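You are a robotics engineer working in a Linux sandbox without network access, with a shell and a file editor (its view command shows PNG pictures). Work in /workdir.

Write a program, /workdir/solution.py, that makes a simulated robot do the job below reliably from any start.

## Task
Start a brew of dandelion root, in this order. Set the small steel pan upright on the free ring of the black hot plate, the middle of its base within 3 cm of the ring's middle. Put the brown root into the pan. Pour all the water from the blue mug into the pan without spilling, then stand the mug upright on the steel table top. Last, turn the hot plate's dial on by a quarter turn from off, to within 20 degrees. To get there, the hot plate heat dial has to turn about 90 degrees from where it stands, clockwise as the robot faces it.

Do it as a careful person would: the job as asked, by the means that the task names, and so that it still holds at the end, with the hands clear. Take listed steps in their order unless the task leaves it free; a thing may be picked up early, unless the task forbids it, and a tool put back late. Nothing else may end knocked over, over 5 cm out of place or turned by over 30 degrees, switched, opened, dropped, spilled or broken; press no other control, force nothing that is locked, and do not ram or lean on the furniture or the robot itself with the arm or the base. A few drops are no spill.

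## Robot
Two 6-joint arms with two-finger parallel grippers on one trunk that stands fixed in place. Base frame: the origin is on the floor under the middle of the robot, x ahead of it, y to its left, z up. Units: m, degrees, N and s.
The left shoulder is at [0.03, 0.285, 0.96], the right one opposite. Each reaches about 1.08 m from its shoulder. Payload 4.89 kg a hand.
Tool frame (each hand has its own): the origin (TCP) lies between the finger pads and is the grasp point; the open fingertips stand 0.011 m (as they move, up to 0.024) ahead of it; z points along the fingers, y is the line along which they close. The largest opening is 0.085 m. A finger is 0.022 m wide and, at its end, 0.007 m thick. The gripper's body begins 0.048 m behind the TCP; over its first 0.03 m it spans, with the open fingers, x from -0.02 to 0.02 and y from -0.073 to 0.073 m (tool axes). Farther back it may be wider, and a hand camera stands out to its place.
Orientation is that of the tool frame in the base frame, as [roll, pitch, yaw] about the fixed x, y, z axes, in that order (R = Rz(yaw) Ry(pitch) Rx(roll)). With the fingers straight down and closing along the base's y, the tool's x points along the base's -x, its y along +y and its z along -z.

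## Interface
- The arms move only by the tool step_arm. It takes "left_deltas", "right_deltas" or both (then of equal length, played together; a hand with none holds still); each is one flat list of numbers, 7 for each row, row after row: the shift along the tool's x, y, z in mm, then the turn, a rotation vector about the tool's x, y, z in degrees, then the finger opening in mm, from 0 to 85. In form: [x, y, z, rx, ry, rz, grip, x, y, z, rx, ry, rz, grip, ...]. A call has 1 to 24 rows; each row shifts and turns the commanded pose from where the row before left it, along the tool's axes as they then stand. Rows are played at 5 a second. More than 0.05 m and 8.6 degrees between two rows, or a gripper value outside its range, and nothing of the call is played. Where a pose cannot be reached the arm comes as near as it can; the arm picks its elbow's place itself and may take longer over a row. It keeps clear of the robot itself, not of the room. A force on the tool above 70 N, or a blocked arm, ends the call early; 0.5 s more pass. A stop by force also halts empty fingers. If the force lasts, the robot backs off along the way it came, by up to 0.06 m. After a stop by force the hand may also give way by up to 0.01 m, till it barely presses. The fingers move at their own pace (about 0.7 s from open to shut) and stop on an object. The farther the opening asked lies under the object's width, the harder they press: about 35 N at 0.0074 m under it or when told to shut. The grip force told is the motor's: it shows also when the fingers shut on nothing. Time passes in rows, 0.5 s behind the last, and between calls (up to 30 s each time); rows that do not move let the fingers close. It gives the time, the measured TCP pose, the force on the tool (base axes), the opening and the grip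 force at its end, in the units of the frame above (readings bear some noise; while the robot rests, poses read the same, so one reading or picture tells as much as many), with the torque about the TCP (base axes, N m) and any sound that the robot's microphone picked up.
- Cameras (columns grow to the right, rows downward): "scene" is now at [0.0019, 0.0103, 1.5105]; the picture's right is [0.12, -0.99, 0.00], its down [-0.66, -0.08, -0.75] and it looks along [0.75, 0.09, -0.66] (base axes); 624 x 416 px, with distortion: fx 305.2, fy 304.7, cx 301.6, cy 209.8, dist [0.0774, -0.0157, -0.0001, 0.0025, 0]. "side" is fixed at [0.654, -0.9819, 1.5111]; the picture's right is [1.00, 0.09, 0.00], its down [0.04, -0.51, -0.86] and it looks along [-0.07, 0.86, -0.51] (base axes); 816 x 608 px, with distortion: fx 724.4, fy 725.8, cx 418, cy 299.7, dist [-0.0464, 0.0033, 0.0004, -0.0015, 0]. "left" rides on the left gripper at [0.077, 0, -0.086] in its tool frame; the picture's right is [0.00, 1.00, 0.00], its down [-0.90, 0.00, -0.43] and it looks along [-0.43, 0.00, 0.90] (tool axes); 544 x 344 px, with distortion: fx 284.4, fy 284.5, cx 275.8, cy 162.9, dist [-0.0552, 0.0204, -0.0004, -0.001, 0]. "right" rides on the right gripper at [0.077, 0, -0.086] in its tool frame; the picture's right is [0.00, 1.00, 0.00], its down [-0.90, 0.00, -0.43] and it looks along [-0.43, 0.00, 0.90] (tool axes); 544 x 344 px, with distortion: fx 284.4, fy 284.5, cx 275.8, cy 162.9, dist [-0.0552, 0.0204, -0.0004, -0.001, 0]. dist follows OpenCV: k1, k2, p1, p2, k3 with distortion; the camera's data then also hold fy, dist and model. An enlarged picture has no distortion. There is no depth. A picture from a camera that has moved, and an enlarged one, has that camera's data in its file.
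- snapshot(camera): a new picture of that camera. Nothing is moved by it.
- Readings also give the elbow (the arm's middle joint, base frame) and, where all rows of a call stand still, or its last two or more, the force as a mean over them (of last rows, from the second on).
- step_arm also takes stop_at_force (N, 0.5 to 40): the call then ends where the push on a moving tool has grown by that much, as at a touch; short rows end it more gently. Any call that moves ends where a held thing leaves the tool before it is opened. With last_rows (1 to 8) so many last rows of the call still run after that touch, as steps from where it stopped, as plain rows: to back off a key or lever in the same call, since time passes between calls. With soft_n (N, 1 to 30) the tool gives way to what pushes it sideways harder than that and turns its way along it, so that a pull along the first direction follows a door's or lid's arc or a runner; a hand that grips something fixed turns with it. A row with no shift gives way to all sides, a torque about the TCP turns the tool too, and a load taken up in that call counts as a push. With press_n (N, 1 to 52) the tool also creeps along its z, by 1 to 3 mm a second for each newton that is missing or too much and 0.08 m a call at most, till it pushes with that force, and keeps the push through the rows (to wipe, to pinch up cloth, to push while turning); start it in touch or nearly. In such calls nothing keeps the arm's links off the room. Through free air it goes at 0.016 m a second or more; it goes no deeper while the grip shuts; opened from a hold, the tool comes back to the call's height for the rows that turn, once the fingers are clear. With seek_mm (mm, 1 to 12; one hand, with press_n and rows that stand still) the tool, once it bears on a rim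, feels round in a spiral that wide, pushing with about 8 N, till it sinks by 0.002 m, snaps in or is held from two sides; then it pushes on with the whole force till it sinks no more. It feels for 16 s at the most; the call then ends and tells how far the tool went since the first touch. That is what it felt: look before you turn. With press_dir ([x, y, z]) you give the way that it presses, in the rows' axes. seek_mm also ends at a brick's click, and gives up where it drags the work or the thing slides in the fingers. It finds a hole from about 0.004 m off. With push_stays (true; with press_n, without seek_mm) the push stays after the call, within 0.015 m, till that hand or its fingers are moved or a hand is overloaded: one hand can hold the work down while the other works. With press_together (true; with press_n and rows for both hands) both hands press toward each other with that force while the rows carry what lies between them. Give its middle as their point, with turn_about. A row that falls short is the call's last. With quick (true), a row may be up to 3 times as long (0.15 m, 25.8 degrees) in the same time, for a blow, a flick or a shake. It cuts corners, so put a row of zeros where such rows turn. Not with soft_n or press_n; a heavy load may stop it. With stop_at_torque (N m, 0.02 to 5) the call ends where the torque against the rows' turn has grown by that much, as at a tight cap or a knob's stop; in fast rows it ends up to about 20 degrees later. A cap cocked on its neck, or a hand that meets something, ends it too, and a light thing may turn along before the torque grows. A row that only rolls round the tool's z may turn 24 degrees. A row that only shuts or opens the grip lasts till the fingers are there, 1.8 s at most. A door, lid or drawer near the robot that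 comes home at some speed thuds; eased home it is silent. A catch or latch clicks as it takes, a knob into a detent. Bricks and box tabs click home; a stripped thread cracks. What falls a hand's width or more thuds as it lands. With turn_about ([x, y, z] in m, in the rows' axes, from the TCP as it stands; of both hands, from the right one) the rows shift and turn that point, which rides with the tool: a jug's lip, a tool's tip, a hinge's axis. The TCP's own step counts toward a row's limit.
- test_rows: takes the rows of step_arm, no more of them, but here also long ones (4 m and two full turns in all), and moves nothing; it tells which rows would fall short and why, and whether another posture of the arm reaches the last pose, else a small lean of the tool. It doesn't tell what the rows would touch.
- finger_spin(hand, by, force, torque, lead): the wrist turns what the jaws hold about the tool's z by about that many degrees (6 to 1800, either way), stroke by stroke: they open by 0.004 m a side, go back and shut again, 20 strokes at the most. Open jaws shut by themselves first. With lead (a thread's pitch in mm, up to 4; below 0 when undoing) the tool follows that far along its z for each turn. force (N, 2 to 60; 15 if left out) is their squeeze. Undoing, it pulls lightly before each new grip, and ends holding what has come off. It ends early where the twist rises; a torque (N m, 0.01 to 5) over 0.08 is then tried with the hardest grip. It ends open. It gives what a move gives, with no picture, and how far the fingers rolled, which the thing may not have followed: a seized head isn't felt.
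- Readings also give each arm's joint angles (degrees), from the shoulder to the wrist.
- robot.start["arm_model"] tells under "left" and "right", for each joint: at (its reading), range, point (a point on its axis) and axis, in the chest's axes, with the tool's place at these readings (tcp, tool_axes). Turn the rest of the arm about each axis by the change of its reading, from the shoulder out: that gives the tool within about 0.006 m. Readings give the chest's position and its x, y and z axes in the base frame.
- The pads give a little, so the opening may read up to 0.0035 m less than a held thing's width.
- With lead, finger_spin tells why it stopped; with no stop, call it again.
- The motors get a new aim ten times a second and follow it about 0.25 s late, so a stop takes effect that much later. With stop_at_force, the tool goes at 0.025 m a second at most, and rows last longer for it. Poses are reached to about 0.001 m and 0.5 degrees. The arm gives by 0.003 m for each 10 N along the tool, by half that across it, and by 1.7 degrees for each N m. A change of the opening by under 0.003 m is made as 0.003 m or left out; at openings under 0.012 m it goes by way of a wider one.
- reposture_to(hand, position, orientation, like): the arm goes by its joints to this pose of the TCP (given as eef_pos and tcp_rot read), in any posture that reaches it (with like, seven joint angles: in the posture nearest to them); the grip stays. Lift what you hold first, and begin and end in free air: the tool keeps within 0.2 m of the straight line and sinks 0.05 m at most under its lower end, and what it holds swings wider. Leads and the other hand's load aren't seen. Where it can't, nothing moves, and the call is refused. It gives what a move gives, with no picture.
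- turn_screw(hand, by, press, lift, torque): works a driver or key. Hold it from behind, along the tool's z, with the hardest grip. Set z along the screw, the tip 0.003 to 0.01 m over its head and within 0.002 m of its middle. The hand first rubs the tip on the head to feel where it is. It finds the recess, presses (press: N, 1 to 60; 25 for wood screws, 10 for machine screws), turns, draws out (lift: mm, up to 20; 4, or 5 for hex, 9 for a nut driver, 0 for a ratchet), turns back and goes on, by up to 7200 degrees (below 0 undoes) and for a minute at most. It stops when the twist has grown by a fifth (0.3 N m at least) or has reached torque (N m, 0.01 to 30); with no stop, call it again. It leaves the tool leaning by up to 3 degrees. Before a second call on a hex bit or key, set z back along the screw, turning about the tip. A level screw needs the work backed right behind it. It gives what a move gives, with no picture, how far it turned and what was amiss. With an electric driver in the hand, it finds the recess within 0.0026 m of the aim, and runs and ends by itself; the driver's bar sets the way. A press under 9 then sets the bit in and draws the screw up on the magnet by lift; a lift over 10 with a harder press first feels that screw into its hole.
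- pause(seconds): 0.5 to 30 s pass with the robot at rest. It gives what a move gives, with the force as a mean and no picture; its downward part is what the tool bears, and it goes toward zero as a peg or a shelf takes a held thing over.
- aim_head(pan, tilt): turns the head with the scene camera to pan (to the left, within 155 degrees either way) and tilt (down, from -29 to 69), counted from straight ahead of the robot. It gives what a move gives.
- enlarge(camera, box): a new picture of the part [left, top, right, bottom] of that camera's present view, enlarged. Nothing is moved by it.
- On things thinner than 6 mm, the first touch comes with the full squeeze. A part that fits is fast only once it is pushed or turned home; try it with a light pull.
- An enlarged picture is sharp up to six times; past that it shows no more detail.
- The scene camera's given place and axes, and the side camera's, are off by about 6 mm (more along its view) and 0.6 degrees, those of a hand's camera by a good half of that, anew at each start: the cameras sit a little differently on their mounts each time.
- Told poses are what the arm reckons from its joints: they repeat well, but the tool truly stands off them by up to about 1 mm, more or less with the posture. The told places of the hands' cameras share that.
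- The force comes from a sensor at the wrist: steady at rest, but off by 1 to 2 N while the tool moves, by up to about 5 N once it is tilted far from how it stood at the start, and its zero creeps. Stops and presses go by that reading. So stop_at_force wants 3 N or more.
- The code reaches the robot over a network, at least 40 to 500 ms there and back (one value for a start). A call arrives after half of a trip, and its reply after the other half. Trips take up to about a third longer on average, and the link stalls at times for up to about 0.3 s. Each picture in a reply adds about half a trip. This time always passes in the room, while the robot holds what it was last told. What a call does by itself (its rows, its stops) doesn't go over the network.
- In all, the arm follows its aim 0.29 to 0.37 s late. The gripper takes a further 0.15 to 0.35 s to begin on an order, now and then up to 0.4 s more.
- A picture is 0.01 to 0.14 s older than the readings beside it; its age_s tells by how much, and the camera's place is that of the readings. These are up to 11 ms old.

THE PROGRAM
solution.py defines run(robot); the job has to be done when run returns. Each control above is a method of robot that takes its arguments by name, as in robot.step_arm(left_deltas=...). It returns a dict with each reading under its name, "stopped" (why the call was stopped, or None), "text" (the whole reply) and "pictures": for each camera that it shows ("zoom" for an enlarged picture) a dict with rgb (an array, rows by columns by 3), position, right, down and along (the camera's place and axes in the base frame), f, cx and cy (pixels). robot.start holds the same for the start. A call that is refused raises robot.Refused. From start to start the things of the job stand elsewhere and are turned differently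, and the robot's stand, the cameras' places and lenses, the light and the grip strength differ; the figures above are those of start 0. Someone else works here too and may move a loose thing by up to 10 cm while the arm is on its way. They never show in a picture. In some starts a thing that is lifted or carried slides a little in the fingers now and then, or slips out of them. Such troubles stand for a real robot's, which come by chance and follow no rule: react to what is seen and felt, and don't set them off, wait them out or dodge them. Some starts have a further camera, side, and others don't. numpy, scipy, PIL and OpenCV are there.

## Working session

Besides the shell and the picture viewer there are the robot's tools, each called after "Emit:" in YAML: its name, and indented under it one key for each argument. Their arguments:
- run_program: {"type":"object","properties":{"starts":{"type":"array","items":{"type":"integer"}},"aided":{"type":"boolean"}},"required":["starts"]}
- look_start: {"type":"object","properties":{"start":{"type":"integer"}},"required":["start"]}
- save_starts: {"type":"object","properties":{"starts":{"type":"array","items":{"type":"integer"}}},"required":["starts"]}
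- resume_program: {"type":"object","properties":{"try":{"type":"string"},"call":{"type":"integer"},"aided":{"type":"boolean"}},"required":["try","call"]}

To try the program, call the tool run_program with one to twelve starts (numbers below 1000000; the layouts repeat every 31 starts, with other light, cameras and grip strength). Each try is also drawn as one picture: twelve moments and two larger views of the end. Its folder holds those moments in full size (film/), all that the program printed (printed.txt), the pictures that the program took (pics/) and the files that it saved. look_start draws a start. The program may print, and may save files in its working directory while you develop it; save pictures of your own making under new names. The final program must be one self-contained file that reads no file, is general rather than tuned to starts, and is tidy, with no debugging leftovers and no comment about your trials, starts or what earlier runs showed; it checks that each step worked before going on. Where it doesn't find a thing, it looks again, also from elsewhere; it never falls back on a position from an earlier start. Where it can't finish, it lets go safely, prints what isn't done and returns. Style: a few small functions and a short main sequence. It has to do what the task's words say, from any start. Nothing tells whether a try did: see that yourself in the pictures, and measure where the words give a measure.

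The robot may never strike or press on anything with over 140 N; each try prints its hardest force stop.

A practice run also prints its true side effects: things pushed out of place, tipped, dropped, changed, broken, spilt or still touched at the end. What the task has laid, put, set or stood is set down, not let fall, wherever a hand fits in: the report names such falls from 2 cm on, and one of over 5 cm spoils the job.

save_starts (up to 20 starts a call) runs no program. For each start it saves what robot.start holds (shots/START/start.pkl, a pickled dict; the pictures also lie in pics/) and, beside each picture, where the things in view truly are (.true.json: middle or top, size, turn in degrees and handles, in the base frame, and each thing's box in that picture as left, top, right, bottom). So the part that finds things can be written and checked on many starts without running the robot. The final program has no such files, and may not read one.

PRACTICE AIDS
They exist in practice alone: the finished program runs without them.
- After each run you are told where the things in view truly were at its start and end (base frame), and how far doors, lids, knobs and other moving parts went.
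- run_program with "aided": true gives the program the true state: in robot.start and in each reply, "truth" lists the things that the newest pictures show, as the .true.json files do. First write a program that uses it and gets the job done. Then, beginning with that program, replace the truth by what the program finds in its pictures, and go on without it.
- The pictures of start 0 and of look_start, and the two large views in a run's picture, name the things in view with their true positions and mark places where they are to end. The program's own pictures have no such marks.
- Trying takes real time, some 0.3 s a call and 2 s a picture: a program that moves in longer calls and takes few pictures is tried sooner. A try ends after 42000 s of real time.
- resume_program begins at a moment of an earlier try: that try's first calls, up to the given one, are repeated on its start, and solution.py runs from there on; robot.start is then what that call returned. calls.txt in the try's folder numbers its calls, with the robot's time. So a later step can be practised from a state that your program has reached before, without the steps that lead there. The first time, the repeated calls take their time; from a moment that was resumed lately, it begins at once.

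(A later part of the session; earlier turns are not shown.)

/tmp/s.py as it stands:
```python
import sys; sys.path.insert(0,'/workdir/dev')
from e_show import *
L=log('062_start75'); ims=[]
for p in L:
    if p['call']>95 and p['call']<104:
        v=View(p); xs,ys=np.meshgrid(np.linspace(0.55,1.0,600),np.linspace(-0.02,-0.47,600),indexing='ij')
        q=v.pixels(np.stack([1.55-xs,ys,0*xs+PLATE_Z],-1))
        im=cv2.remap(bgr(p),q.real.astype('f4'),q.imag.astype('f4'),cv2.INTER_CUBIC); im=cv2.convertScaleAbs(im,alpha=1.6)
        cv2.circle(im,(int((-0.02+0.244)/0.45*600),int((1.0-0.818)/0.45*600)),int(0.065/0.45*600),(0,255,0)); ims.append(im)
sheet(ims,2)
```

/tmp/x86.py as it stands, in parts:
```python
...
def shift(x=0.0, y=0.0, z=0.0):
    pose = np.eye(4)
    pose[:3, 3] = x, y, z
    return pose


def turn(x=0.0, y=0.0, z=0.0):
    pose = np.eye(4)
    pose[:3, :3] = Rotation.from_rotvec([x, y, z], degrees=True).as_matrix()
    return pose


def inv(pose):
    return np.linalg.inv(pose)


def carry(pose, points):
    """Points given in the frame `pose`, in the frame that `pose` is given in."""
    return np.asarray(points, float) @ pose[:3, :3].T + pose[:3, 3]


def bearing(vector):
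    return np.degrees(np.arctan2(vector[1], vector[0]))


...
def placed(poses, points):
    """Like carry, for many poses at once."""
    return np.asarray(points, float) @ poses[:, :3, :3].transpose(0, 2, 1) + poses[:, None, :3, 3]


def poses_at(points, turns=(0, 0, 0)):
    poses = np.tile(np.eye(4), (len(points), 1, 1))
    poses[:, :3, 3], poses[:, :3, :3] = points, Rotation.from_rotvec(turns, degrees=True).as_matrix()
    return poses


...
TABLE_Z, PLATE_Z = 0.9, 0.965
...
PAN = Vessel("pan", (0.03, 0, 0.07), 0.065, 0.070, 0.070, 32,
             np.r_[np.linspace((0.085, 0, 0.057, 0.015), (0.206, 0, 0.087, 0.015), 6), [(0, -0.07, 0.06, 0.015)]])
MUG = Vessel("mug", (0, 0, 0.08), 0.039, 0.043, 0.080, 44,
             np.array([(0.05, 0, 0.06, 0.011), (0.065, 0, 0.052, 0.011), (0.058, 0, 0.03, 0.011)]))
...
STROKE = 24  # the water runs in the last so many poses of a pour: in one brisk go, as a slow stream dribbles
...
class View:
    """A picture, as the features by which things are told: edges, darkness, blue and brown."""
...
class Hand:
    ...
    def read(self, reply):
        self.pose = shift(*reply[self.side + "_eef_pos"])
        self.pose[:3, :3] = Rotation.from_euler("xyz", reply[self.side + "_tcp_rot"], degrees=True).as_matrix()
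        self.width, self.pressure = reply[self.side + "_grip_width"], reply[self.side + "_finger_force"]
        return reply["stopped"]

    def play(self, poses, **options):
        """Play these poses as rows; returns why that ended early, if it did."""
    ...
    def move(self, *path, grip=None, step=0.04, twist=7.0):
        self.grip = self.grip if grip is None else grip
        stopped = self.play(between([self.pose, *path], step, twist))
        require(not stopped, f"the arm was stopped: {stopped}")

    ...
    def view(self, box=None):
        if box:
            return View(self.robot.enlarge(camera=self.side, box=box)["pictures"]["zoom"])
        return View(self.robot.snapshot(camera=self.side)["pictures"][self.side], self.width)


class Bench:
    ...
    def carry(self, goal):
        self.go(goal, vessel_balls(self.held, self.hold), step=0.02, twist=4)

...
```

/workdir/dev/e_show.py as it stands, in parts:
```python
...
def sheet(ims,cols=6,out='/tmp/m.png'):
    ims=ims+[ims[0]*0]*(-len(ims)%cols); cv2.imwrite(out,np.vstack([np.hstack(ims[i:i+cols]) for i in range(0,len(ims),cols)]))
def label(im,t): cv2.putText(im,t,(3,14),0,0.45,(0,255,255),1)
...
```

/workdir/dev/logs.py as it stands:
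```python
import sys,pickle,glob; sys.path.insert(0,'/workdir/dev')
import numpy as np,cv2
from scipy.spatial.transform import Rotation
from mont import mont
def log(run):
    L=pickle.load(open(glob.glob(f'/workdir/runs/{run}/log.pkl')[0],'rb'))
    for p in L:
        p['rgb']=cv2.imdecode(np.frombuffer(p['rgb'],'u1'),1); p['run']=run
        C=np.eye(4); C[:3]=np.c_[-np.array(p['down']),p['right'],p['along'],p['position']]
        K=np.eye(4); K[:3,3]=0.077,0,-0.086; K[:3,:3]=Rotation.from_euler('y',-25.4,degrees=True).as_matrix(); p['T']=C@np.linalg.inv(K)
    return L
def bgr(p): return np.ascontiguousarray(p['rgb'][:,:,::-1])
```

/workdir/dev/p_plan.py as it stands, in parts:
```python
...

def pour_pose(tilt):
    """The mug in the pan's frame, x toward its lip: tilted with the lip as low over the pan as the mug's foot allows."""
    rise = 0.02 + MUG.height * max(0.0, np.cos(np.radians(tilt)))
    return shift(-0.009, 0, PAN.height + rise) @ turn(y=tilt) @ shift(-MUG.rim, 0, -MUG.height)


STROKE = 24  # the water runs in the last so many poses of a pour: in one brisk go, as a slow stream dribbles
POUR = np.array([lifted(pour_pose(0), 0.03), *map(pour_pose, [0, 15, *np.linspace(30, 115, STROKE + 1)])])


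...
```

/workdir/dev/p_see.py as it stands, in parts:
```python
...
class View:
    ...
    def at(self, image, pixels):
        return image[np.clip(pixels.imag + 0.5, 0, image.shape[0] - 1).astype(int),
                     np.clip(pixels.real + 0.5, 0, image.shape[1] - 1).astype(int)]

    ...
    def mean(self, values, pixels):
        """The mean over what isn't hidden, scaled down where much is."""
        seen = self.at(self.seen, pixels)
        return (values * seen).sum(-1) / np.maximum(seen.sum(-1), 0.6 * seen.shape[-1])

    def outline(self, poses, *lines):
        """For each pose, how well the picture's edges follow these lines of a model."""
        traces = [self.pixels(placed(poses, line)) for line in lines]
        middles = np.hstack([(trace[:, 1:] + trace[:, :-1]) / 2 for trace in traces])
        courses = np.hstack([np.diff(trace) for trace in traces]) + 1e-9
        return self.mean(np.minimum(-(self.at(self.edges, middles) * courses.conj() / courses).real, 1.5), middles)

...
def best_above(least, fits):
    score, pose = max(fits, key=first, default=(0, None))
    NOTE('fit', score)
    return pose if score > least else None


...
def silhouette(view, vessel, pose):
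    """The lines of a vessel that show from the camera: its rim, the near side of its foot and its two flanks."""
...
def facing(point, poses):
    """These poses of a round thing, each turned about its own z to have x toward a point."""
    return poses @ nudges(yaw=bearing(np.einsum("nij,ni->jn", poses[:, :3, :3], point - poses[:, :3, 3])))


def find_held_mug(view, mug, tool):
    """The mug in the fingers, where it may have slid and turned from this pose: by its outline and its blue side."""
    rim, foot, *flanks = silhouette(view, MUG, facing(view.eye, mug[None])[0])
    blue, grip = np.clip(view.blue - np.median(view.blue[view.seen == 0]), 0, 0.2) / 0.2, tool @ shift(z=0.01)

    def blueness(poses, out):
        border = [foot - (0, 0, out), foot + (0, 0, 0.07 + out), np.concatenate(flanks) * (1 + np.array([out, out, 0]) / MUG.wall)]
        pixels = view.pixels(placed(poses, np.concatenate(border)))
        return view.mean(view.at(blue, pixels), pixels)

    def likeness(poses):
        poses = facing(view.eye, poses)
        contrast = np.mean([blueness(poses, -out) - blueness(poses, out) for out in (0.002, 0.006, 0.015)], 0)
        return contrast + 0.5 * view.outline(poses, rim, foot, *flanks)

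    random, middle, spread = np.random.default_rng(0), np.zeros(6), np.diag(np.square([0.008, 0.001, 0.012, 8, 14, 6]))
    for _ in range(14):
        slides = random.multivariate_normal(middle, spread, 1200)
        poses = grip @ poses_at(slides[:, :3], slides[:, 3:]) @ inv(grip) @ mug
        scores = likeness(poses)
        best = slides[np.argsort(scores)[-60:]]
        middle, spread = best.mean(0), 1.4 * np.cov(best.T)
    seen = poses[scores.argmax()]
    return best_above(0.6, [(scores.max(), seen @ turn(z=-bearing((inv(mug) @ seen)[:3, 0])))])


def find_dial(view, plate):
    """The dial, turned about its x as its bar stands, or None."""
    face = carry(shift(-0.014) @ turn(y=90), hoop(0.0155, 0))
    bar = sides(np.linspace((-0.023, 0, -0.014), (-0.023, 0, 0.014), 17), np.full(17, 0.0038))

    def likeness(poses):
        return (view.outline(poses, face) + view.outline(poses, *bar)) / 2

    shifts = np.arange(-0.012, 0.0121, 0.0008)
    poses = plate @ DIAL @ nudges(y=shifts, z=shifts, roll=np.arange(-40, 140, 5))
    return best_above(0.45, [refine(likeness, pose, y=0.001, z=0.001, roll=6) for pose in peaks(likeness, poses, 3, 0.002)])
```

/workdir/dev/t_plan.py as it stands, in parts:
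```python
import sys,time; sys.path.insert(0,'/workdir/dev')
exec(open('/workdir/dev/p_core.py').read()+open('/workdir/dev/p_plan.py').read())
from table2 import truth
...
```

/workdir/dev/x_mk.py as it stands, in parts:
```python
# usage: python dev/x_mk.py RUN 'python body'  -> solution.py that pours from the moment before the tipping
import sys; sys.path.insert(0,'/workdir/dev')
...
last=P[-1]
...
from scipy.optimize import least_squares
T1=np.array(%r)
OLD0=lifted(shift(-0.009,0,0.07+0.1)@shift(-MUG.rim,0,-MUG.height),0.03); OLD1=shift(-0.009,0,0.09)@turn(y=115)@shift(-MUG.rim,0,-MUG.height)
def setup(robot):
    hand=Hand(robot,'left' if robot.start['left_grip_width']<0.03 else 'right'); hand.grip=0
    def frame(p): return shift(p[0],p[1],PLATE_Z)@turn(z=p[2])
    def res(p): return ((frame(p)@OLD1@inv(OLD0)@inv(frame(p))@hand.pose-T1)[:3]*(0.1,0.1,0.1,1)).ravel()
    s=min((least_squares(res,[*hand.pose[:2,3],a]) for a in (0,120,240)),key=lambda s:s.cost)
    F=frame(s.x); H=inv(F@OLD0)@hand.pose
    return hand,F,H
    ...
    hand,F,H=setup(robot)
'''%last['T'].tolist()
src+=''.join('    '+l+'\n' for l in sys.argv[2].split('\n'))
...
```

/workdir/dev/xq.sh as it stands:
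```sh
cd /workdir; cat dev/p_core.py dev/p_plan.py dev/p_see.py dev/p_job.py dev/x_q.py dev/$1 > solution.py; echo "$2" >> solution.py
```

```bash
cd /workdir && python - <<'E'
p='dev/p_plan.py'; s=open(p).read()
old=s[s.index('def pour_pose('):s.index('STROKE = 24')]
new='''def pour_pose(tilt):
    """The mug in the pan's frame, x toward its lip, which is held low and well back, so that a surge stays in the pan."""
    slope = np.radians(np.clip(tilt, 1, 90))
    rise = 0.018 + np.cos(slope) * min(MUG.height, (PAN.rim - LIP_BACK) / np.sin(slope))  # for its side to clear the rim
    return shift(-LIP_BACK, 0, PAN.height + rise) @ turn(y=tilt) @ shift(-MUG.rim, 0, -MUG.height)


LIP_BACK = 0.022
'''
s=s.replace(old,new); open(p,'w').write(s)
p='dev/p_see.py'; s=open(p).read()
old=s[s.index('def find_held_mug('):s.index('def find_dial(')]
new='''def find_held_mug(view, mug, tool):
    """The mug in the fingers, where it may have slid and turned from this pose: by its outline and its blue side."""
    rim, foot, *flanks = silhouette(view, MUG, facing(view.eye, mug[None])[0])
    blue = np.clip(view.blue - np.median(view.blue[view.seen == 0]), 0, 0.2) / 0.2  # bluer than the fingers
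    grip = tool @ shift(z=0.01)

    def blueness(poses, out):
        wider = 1 + np.array([out, out, 0]) / MUG.wall
        pixels = view.pixels(placed(poses, np.r_[foot - (0, 0, out), foot + (0, 0, 0.07 + out), np.vstack(flanks) * wider]))
        return view.mean(view.at(blue, pixels), pixels)

    def likeness(poses):
        poses = facing(view.eye, poses)
        contrast = np.mean([blueness(poses, -out) - blueness(poses, out) for out in (0.002, 0.006, 0.015)], 0)
        askew = np.linalg.det((inv(poses) @ grip)[:, :2, [1, 3]])  # pinching fingers close toward the mug's axis
        return contrast + view.outline(poses, rim, foot, *flanks) - 0.2 * (askew / 0.01) ** 2

    random, middle = np.random.default_rng(0), np.zeros(6)
    spread = np.diag(np.square([0.008, 0.001, 0.012, 8, 14, 6]))
    for _ in range(14):
        slides = random.multivariate_normal(middle, spread, 1200)
        poses = grip @ poses_at(slides[:, :3], slides[:, 3:]) @ inv(grip) @ mug
        scores = likeness(poses)
        best = slides[np.argsort(scores)[-60:]]
        middle, spread = best.mean(0), 1.4 * np.cov(best.T)
    seen = poses[scores.argmax()]
    return best_above(0.85, [(scores.max(), seen @ turn(z=-bearing((inv(mug) @ seen)[:3, 0])))])


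'''
s=s.replace(old,new); open(p,'w').write(s)
p='dev/x_mk.py'; s=open(p).read()
s=s.replace("    F=frame(s.x); H=inv(F@OLD0)@hand.pose","    F=frame(s.x); F=F@shift(y=carry(inv(F),PANXY+[0])[1]); H=inv(F@OLD0)@hand.pose")
s=s.replace("T1=np.array(%r)","T1=np.array(%r); PANXY=%r\ndef old_pose(t): return shift(-0.009,0,0.09+0.08*max(0,np.cos(np.radians(t))))@turn(y=t)@shift(-MUG.rim,0,-MUG.height)").replace("%last['T'].tolist()","%(last['T'].tolist(),[t['top'][:2] for p in L for t in p['truth'] if t['name']=='pan'][-1])")
open(p,'w').write(s)
E
python dev/x_mk.py 068_start86 'T=np.linspace(30,115,25); T[11:]+=9; T[12:]-=6; T[13:]-=3
path=[F@old_pose(t)@H for t in [0,15,*T]]
hand.move(*path[:-STROKE], step=0.015, twist=3)
print(hand.play(path[-STROKE:],quick=True)); robot.pause(seconds=2.5)'
```

```text
resume at call 70
```

Emit:
resume_program:
  try: "068_start86"
  call: 70

```text
start 86: the program ran to its end; ended at 150 s after 3 calls; force stops 0; side effects: mug tipped; mug is still touched; picture: runs/072_start86/film.png
truly, at the start (base frame, m): milk pan middle [0.805, -0.015, 0.949], turned 180.0 degrees; hot plate top [0.815, -0.25, 0.965], turned -90.0 degrees; dandelion root middle [0.565, -0.042, 0.908], turned 105.0 degrees; enamel mug middle [0.624, 0.184, 0.94], turned 2.0 degrees; cooking table top top [0.824, 0.1, 0.9], turned -90.0 degrees; hot plate heat dial middle [0.619, -0.33, 0.937], turned to 210.0 degrees (shut 210.0, open 0.0); mini oven temperature dial middle [0.683, 0.219, 1.092], turned to -0.0 degrees (shut 0.0, open 270.0); mini oven timer dial middle [0.683, 0.219, 0.994], turned to -0.0 degrees (shut 0.0, open 270.0)
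truly, at the end (base frame, m): milk pan middle [0.77, -0.31, 1.014], turned -121.0 degrees; hot plate top [0.815, -0.25, 0.965], turned -90.0 degrees; dandelion root middle [0.815, -0.251, 1.004], turned 121.0 degrees; pan top [0.812, -0.248, 0.97], turned -121.0 degrees; enamel mug middle [0.834, -0.254, 1.104], turned 38.0 degrees; cooking table top top [0.824, 0.1, 0.9], turned -90.0 degrees; hot plate heat dial middle [0.619, -0.33, 0.937], turned to 210.0 degrees (shut 210.0, open 0.0); hot plate middle [0.795, -0.25, 0.932], turned -90.0 degrees; hot plate plug middle [1.138, -0.17, 1.12], turned -90.0 degrees; hot plate cord middle [1.081, -0.186, 0.952]; mini oven plug middle [1.138, 0.06, 1.12], turned -90.0 degrees
truly, parts that move: hot plate heat dial turns from 210 (shut) to 0 (open) degrees: 210 at the start, 210 to 210 on the way, 210 at the end; mini oven temperature dial turns from 0 (shut) to 270 (open) degrees: -0 at the start, -0 to -0 on the way, -0 at the end; mini oven timer dial turns from 0 (shut) to 270 (open) degrees: -0 at the start, -0 to -0 on the way, -0 at the end; kettle lid turns from 0 (shut) to 82 (open) degrees: -0 at the start, -0 to -0 on the way, -0 at the end
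None
```

```bash
cd /workdir && python dev/x_mk.py 068_start86 'T=np.linspace(30,115,25)
path=[F@shift(0.022)@old_pose(t)@H for t in [0,15,*T]]
hand.move(*path[:-STROKE], step=0.015, twist=3)
print(hand.play(path[-STROKE:])); robot.pause(seconds=2.5)
hand.move(*path[::-1]); hand.move(lifted(hand.pose,0.06)); print(hand.move(shift(0.1,-0.1)@hand.pose))
cv2.imwrite("z.png",robot.enlarge(camera="scene", box=[252, 160, 372, 240])["pictures"]["zoom"]["rgb"][:,:,::-1])'
```

```text
resume at call 70
```

Emit:
resume_program:
  try: "068_start86"
  call: 70

```text
start 86: the program crashed; ended at 162 s after 7 calls; force stops 0; side effects: mug is still touched; picture: runs/073_start86/film.png
truly, at the start (base frame, m): milk pan middle [0.805, -0.015, 0.949], turned 180.0 degrees; hot plate top [0.815, -0.25, 0.965], turned -90.0 degrees; dandelion root middle [0.565, -0.042, 0.908], turned 105.0 degrees; enamel mug middle [0.624, 0.184, 0.94], turned 2.0 degrees; cooking table top top [0.824, 0.1, 0.9], turned -90.0 degrees; hot plate heat dial middle [0.619, -0.33, 0.937], turned to 210.0 degrees (shut 210.0, open 0.0); mini oven temperature dial middle [0.683, 0.219, 1.092], turned to -0.0 degrees (shut 0.0, open 270.0); mini oven timer dial middle [0.683, 0.219, 0.994], turned to -0.0 degrees (shut 0.0, open 270.0)
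truly, at the end (base frame, m): milk pan middle [0.77, -0.31, 1.014], turned -121.0 degrees; dandelion root middle [0.817, -0.251, 1.004], turned 121.0 degrees; enamel mug middle [0.906, -0.326, 1.166], turned 62.0 degrees; cooking table top top [0.824, 0.1, 0.9], turned -90.0 degrees; hot plate heat dial middle [0.619, -0.33, 0.937], turned to 210.0 degrees (shut 210.0, open 0.0); hot plate plug middle [1.138, -0.17, 1.12], turned -90.0 degrees; hot plate middle [0.795, -0.25, 0.932], turned -90.0 degrees; hot plate cord middle [1.081, -0.186, 0.952]; kettle base plug middle [1.138, -0.67, 1.12], turned -90.0 degrees; kettle lid middle [0.831, -0.755, 1.125], turned to -0.0 degrees (shut 0.0, open 82.0); kettle base cord middle [1.061, -0.687, 0.953]
truly, parts that move: hot plate heat dial turns from 210 (shut) to 0 (open) degrees: 210 at the start, 210 to 210 on the way, 210 at the end; mini oven temperature dial turns from 0 (shut) to 270 (open) degrees: -0 at the start, -0 to -0 on the way, -0 at the end; mini oven timer dial turns from 0 (shut) to 270 (open) degrees: -0 at the start, -0 to -0 on the way, -0 at the end; kettle lid turns from 0 (shut) to 82 (open) degrees: -0 at the start, -0 to -0 on the way, -0 at the end
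None
Traceback (most recent call last):
  File "solution.py", line 1108, in run
    hand.move(*path[::-1]); hand.move(lifted(hand.pose,0.06)); print(hand.move(shift(0.1,-0.1)@hand.pose))
                                                                     ~~~~~~~~~^^^^^^^^^^^^^^^^^^^^^^^^^^^
  File "solution.py", line 745, in move
    require(not stopped, f"the arm was stopped: {stopped}")
    ~~~~~~~^^^^^^^^^^^^^^^^^^^^^^^^^^^^^^^^^^^^^^^^^^^^^^^^
  File "solution.py", line 715, in require
    raise Trouble(otherwise)
<run_path>.Trouble: the arm was stopped: it fell short
```

```bash
cd /workdir && cat > /tmp/s.py <<'E'
import sys; sys.path.insert(0,'/workdir/dev')
from e_show import *
ims=[]
for r,c,az,lip in (('068_start86',(0.812,-0.248),136,(8,4)),('062_start75',(0.818,-0.244),124,(-20,-7))):
    p=[p for p in log(r) if 'locate<_loc<set_pan<pour' in p['where']][-1]; v=View(p)
    xs,ys=np.meshgrid(np.linspace(0.1,-0.1,500),np.linspace(0.1,-0.1,500),indexing='ij')
    q=v.pixels(carry(shift(*c,PLATE_Z+0.035)@turn(z=az),np.stack([xs,ys,0*xs],-1)))
    im=cv2.remap(bgr(p),q.real.astype('f4'),q.imag.astype('f4'),cv2.INTER_CUBIC)
    a=(int(250-2.5*lip[1]),int(250-2.5*lip[0])); cv2.arrowedLine(im,a,(a[0],a[1]-75),(0,255,0)); label(im,r); ims.append(im)
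sheet(ims,2)
E
python /tmp/s.py; python dev/x_mk.py 068_start86 'T=np.linspace(30,115,25)
path=[F@shift(0,-0.018)@old_pose(t)@H for t in [0,15,*T]]
hand.move(*path[:-STROKE], step=0.015, twist=3)
print(hand.play(path[-STROKE:])); robot.pause(seconds=2.5)'
```

```text
resume at call 70
```

View /tmp/m.png

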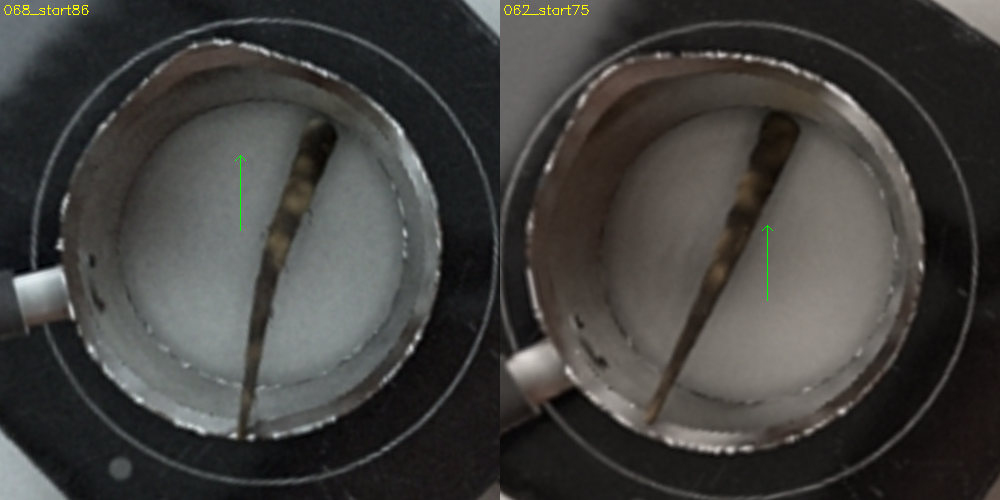

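Emit:
resume_program:
  try: "068_start86"
  call: 70

```text
start 86: the program ran to its end; ended at 150 s after 3 calls; force stops 0; side effects: mug tipped; spilled 36 ml or g; mug is still touched; something was spilt; picture: runs/074_start86/film.png
truly, at the start (base frame, m): milk pan middle [0.805, -0.015, 0.949], turned 180.0 degrees; hot plate top [0.815, -0.25, 0.965], turned -90.0 degrees; dandelion root middle [0.565, -0.042, 0.908], turned 105.0 degrees; enamel mug middle [0.624, 0.184, 0.94], turned 2.0 degrees; cooking table top top [0.824, 0.1, 0.9], turned -90.0 degrees; hot plate heat dial middle [0.619, -0.33, 0.937], turned to 210.0 degrees (shut 210.0, open 0.0); mini oven temperature dial middle [0.683, 0.219, 1.092], turned to -0.0 degrees (shut 0.0, open 270.0); mini oven timer dial middle [0.683, 0.219, 0.994], turned to -0.0 degrees (shut 0.0, open 270.0)
truly, at the end (base frame, m): milk pan middle [0.77, -0.31, 1.014], turned -121.0 degrees; dandelion root middle [0.816, -0.251, 1.004], turned 120.0 degrees; enamel mug middle [0.848, -0.242, 1.104], turned 38.0 degrees; cooking table top top [0.824, 0.1, 0.9], turned -90.0 degrees; hot plate heat dial middle [0.619, -0.33, 0.937], turned to 210.0 degrees (shut 210.0, open 0.0); hot plate middle [0.795, -0.25, 0.932], turned -90.0 degrees; hot plate plug middle [1.138, -0.17, 1.12], turned -90.0 degrees; hot plate cord middle [1.081, -0.186, 0.952]; mini oven plug middle [1.138, 0.06, 1.12], turned -90.0 degrees
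truly, parts that move: hot plate heat dial turns from 210 (shut) to 0 (open) degrees: 210 at the start, 210 to 210 on the way, 210 at the end; mini oven temperature dial turns from 0 (shut) to 270 (open) degrees: -0 at the start, -0 to -0 on the way, -0 at the end; mini oven timer dial turns from 0 (shut) to 270 (open) degrees: -0 at the start, -0 to -0 on the way, -0 at the end; kettle lid turns from 0 (shut) to 82 (open) degrees: -0 at the start, -0 to -0 on the way, -0 at the end
None
```

```bash
cd /workdir && cat > dev/x_y.sh <<'E'
# usage: sh dev/x_y.sh RUN dx dy [pose function]
python dev/x_mk.py $1 "T=np.linspace(30,115,25)
path=[F@shift($2,$3)@${4:-old_pose}(t)@H for t in [0,15,*T]]
hand.move(*path[:-STROKE], step=0.015, twist=3)
print(hand.play(path[-STROKE:])); robot.pause(seconds=2.5)"
E
sh dev/x_y.sh 068_start86 0 -0.009
```

```text
resume at call 70
```

Emit:
resume_program:
  try: "068_start86"
  call: 70

```text
start 86: the program ran to its end; ended at 150 s after 3 calls; force stops 0; side effects: mug tipped; mug is still touched; picture: runs/075_start86/film.png
truly, at the start (base frame, m): milk pan middle [0.805, -0.015, 0.949], turned 180.0 degrees; hot plate top [0.815, -0.25, 0.965], turned -90.0 degrees; dandelion root middle [0.565, -0.042, 0.908], turned 105.0 degrees; enamel mug middle [0.624, 0.184, 0.94], turned 2.0 degrees; cooking table top top [0.824, 0.1, 0.9], turned -90.0 degrees; hot plate heat dial middle [0.619, -0.33, 0.937], turned to 210.0 degrees (shut 210.0, open 0.0); mini oven temperature dial middle [0.683, 0.219, 1.092], turned to -0.0 degrees (shut 0.0, open 270.0); mini oven timer dial middle [0.683, 0.219, 0.994], turned to -0.0 degrees (shut 0.0, open 270.0)
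truly, at the end (base frame, m): milk pan middle [0.77, -0.31, 1.014], turned -121.0 degrees; hot plate top [0.815, -0.25, 0.965], turned -90.0 degrees; dandelion root middle [0.816, -0.25, 1.004], turned 120.0 degrees; pan top [0.812, -0.248, 0.97], turned -121.0 degrees; enamel mug middle [0.84, -0.247, 1.104], turned 38.0 degrees; cooking table top top [0.824, 0.1, 0.9], turned -90.0 degrees; hot plate heat dial middle [0.619, -0.33, 0.937], turned to 210.0 degrees (shut 210.0, open 0.0); hot plate middle [0.795, -0.25, 0.932], turned -90.0 degrees; hot plate plug middle [1.138, -0.17, 1.12], turned -90.0 degrees; hot plate cord middle [1.081, -0.186, 0.952]; mini oven plug middle [1.138, 0.06, 1.12], turned -90.0 degrees
truly, parts that move: hot plate heat dial turns from 210 (shut) to 0 (open) degrees: 210 at the start, 210 to 210 on the way, 210 at the end; mini oven temperature dial turns from 0 (shut) to 270 (open) degrees: -0 at the start, -0 to -0 on the way, -0 at the end; mini oven timer dial turns from 0 (shut) to 270 (open) degrees: -0 at the start, -0 to -0 on the way, -0 at the end; kettle lid turns from 0 (shut) to 82 (open) degrees: -0 at the start, -0 to -0 on the way, -0 at the end
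None
```

```bash
cd /workdir && sh dev/x_y.sh 068_start86 0 -0.027
```

```text
resume at call 70
```

Emit:
resume_program:
  try: "068_start86"
  call: 70

```text
start 86: the program ran to its end; ended at 150 s after 3 calls; force stops 0; side effects: mug tipped; mug is still touched; picture: runs/076_start86/film.png
truly, at the start (base frame, m): milk pan middle [0.805, -0.015, 0.949], turned 180.0 degrees; hot plate top [0.815, -0.25, 0.965], turned -90.0 degrees; dandelion root middle [0.565, -0.042, 0.908], turned 105.0 degrees; enamel mug middle [0.624, 0.184, 0.94], turned 2.0 degrees; cooking table top top [0.824, 0.1, 0.9], turned -90.0 degrees; hot plate heat dial middle [0.619, -0.33, 0.937], turned to 210.0 degrees (shut 210.0, open 0.0); mini oven temperature dial middle [0.683, 0.219, 1.092], turned to -0.0 degrees (shut 0.0, open 270.0); mini oven timer dial middle [0.683, 0.219, 0.994], turned to -0.0 degrees (shut 0.0, open 270.0)
truly, at the end (base frame, m): milk pan middle [0.77, -0.31, 1.014], turned -121.0 degrees; dandelion root middle [0.815, -0.252, 1.004], turned 123.0 degrees; enamel mug middle [0.854, -0.236, 1.104], turned 38.0 degrees; cooking table top top [0.824, 0.1, 0.9], turned -90.0 degrees; hot plate heat dial middle [0.619, -0.33, 0.937], turned to 210.0 degrees (shut 210.0, open 0.0); hot plate middle [0.795, -0.25, 0.932], turned -90.0 degrees; hot plate plug middle [1.138, -0.17, 1.12], turned -90.0 degrees; hot plate cord middle [1.081, -0.186, 0.952]; mini oven plug middle [1.138, 0.06, 1.12], turned -90.0 degrees; mini oven temperature dial middle [0.683, 0.219, 1.092], turned to -0.0 degrees (shut 0.0, open 270.0)
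truly, parts that move: hot plate heat dial turns from 210 (shut) to 0 (open) degrees: 210 at the start, 210 to 210 on the way, 210 at the end; mini oven temperature dial turns from 0 (shut) to 270 (open) degrees: -0 at the start, -0 to -0 on the way, -0 at the end; mini oven timer dial turns from 0 (shut) to 270 (open) degrees: -0 at the start, -0 to -0 on the way, -0 at the end; kettle lid turns from 0 (shut) to 82 (open) degrees: -0 at the start, -0 to -0 on the way, -0 at the end
None
```

```bash
cd /workdir && sh dev/x_y.sh 068_start86 -0.01 0.04
```

```text
resume at call 70
```

Emit:
resume_program:
  try: "068_start86"
  call: 70

```text
start 86: the program ran to its end; ended at 150 s after 3 calls; force stops 0; side effects: mug tipped; mug is still touched; picture: runs/077_start86/film.png
truly, at the start (base frame, m): milk pan middle [0.805, -0.015, 0.949], turned 180.0 degrees; hot plate top [0.815, -0.25, 0.965], turned -90.0 degrees; dandelion root middle [0.565, -0.042, 0.908], turned 105.0 degrees; enamel mug middle [0.624, 0.184, 0.94], turned 2.0 degrees; cooking table top top [0.824, 0.1, 0.9], turned -90.0 degrees; hot plate heat dial middle [0.619, -0.33, 0.937], turned to 210.0 degrees (shut 210.0, open 0.0); mini oven temperature dial middle [0.683, 0.219, 1.092], turned to -0.0 degrees (shut 0.0, open 270.0); mini oven timer dial middle [0.683, 0.219, 0.994], turned to -0.0 degrees (shut 0.0, open 270.0)
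truly, at the end (base frame, m): milk pan middle [0.77, -0.31, 1.014], turned -121.0 degrees; hot plate top [0.815, -0.25, 0.965], turned -90.0 degrees; dandelion root middle [0.815, -0.251, 1.003], turned 120.0 degrees; pan top [0.812, -0.248, 0.97], turned -121.0 degrees; enamel mug middle [0.812, -0.281, 1.101], turned 49.0 degrees; cooking table top top [0.824, 0.1, 0.9], turned -90.0 degrees; hot plate heat dial middle [0.619, -0.33, 0.937], turned to 210.0 degrees (shut 210.0, open 0.0); hot plate middle [0.795, -0.25, 0.932], turned -90.0 degrees; hot plate cord middle [1.081, -0.186, 0.952]; hot plate plug middle [1.138, -0.17, 1.12], turned -90.0 degrees
truly, parts that move: hot plate heat dial turns from 210 (shut) to 0 (open) degrees: 210 at the start, 210 to 210 on the way, 210 at the end; mini oven temperature dial turns from 0 (shut) to 270 (open) degrees: -0 at the start, -0 to -0 on the way, -0 at the end; mini oven timer dial turns from 0 (shut) to 270 (open) degrees: -0 at the start, -0 to -0 on the way, -0 at the end; kettle lid turns from 0 (shut) to 82 (open) degrees: -0 at the start, -0 to -0 on the way, -0 at the end
None
```

```bash
cd /workdir && sh dev/x_y.sh 068_start86 0 -0.018
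```

```text
resume at call 70
```

Emit:
resume_program:
  try: "068_start86"
  call: 70

```text
start 86: the program ran to its end; ended at 150 s after 3 calls; force stops 0; side effects: mug tipped; mug is still touched; picture: runs/078_start86/film.png
truly, at the start (base frame, m): milk pan middle [0.805, -0.015, 0.949], turned 180.0 degrees; hot plate top [0.815, -0.25, 0.965], turned -90.0 degrees; dandelion root middle [0.565, -0.042, 0.908], turned 105.0 degrees; enamel mug middle [0.624, 0.184, 0.94], turned 2.0 degrees; cooking table top top [0.824, 0.1, 0.9], turned -90.0 degrees; hot plate heat dial middle [0.619, -0.33, 0.937], turned to 210.0 degrees (shut 210.0, open 0.0); mini oven temperature dial middle [0.683, 0.219, 1.092], turned to -0.0 degrees (shut 0.0, open 270.0); mini oven timer dial middle [0.683, 0.219, 0.994], turned to -0.0 degrees (shut 0.0, open 270.0)
truly, at the end (base frame, m): milk pan middle [0.77, -0.31, 1.014], turned -121.0 degrees; dandelion root middle [0.815, -0.251, 1.003], turned 120.0 degrees; enamel mug middle [0.847, -0.242, 1.104], turned 38.0 degrees; cooking table top top [0.824, 0.1, 0.9], turned -90.0 degrees; hot plate heat dial middle [0.619, -0.33, 0.937], turned to 210.0 degrees (shut 210.0, open 0.0); hot plate middle [0.795, -0.25, 0.932], turned -90.0 degrees; hot plate plug middle [1.138, -0.17, 1.12], turned -90.0 degrees; hot plate cord middle [1.081, -0.186, 0.952]; mini oven plug middle [1.138, 0.06, 1.12], turned -90.0 degrees
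truly, parts that move: hot plate heat dial turns from 210 (shut) to 0 (open) degrees: 210 at the start, 210 to 210 on the way, 210 at the end; mini oven temperature dial turns from 0 (shut) to 270 (open) degrees: -0 at the start, -0 to -0 on the way, -0 at the end; mini oven timer dial turns from 0 (shut) to 270 (open) degrees: -0 at the start, -0 to -0 on the way, -0 at the end; kettle lid turns from 0 (shut) to 82 (open) degrees: -0 at the start, -0 to -0 on the way, -0 at the end
None
```

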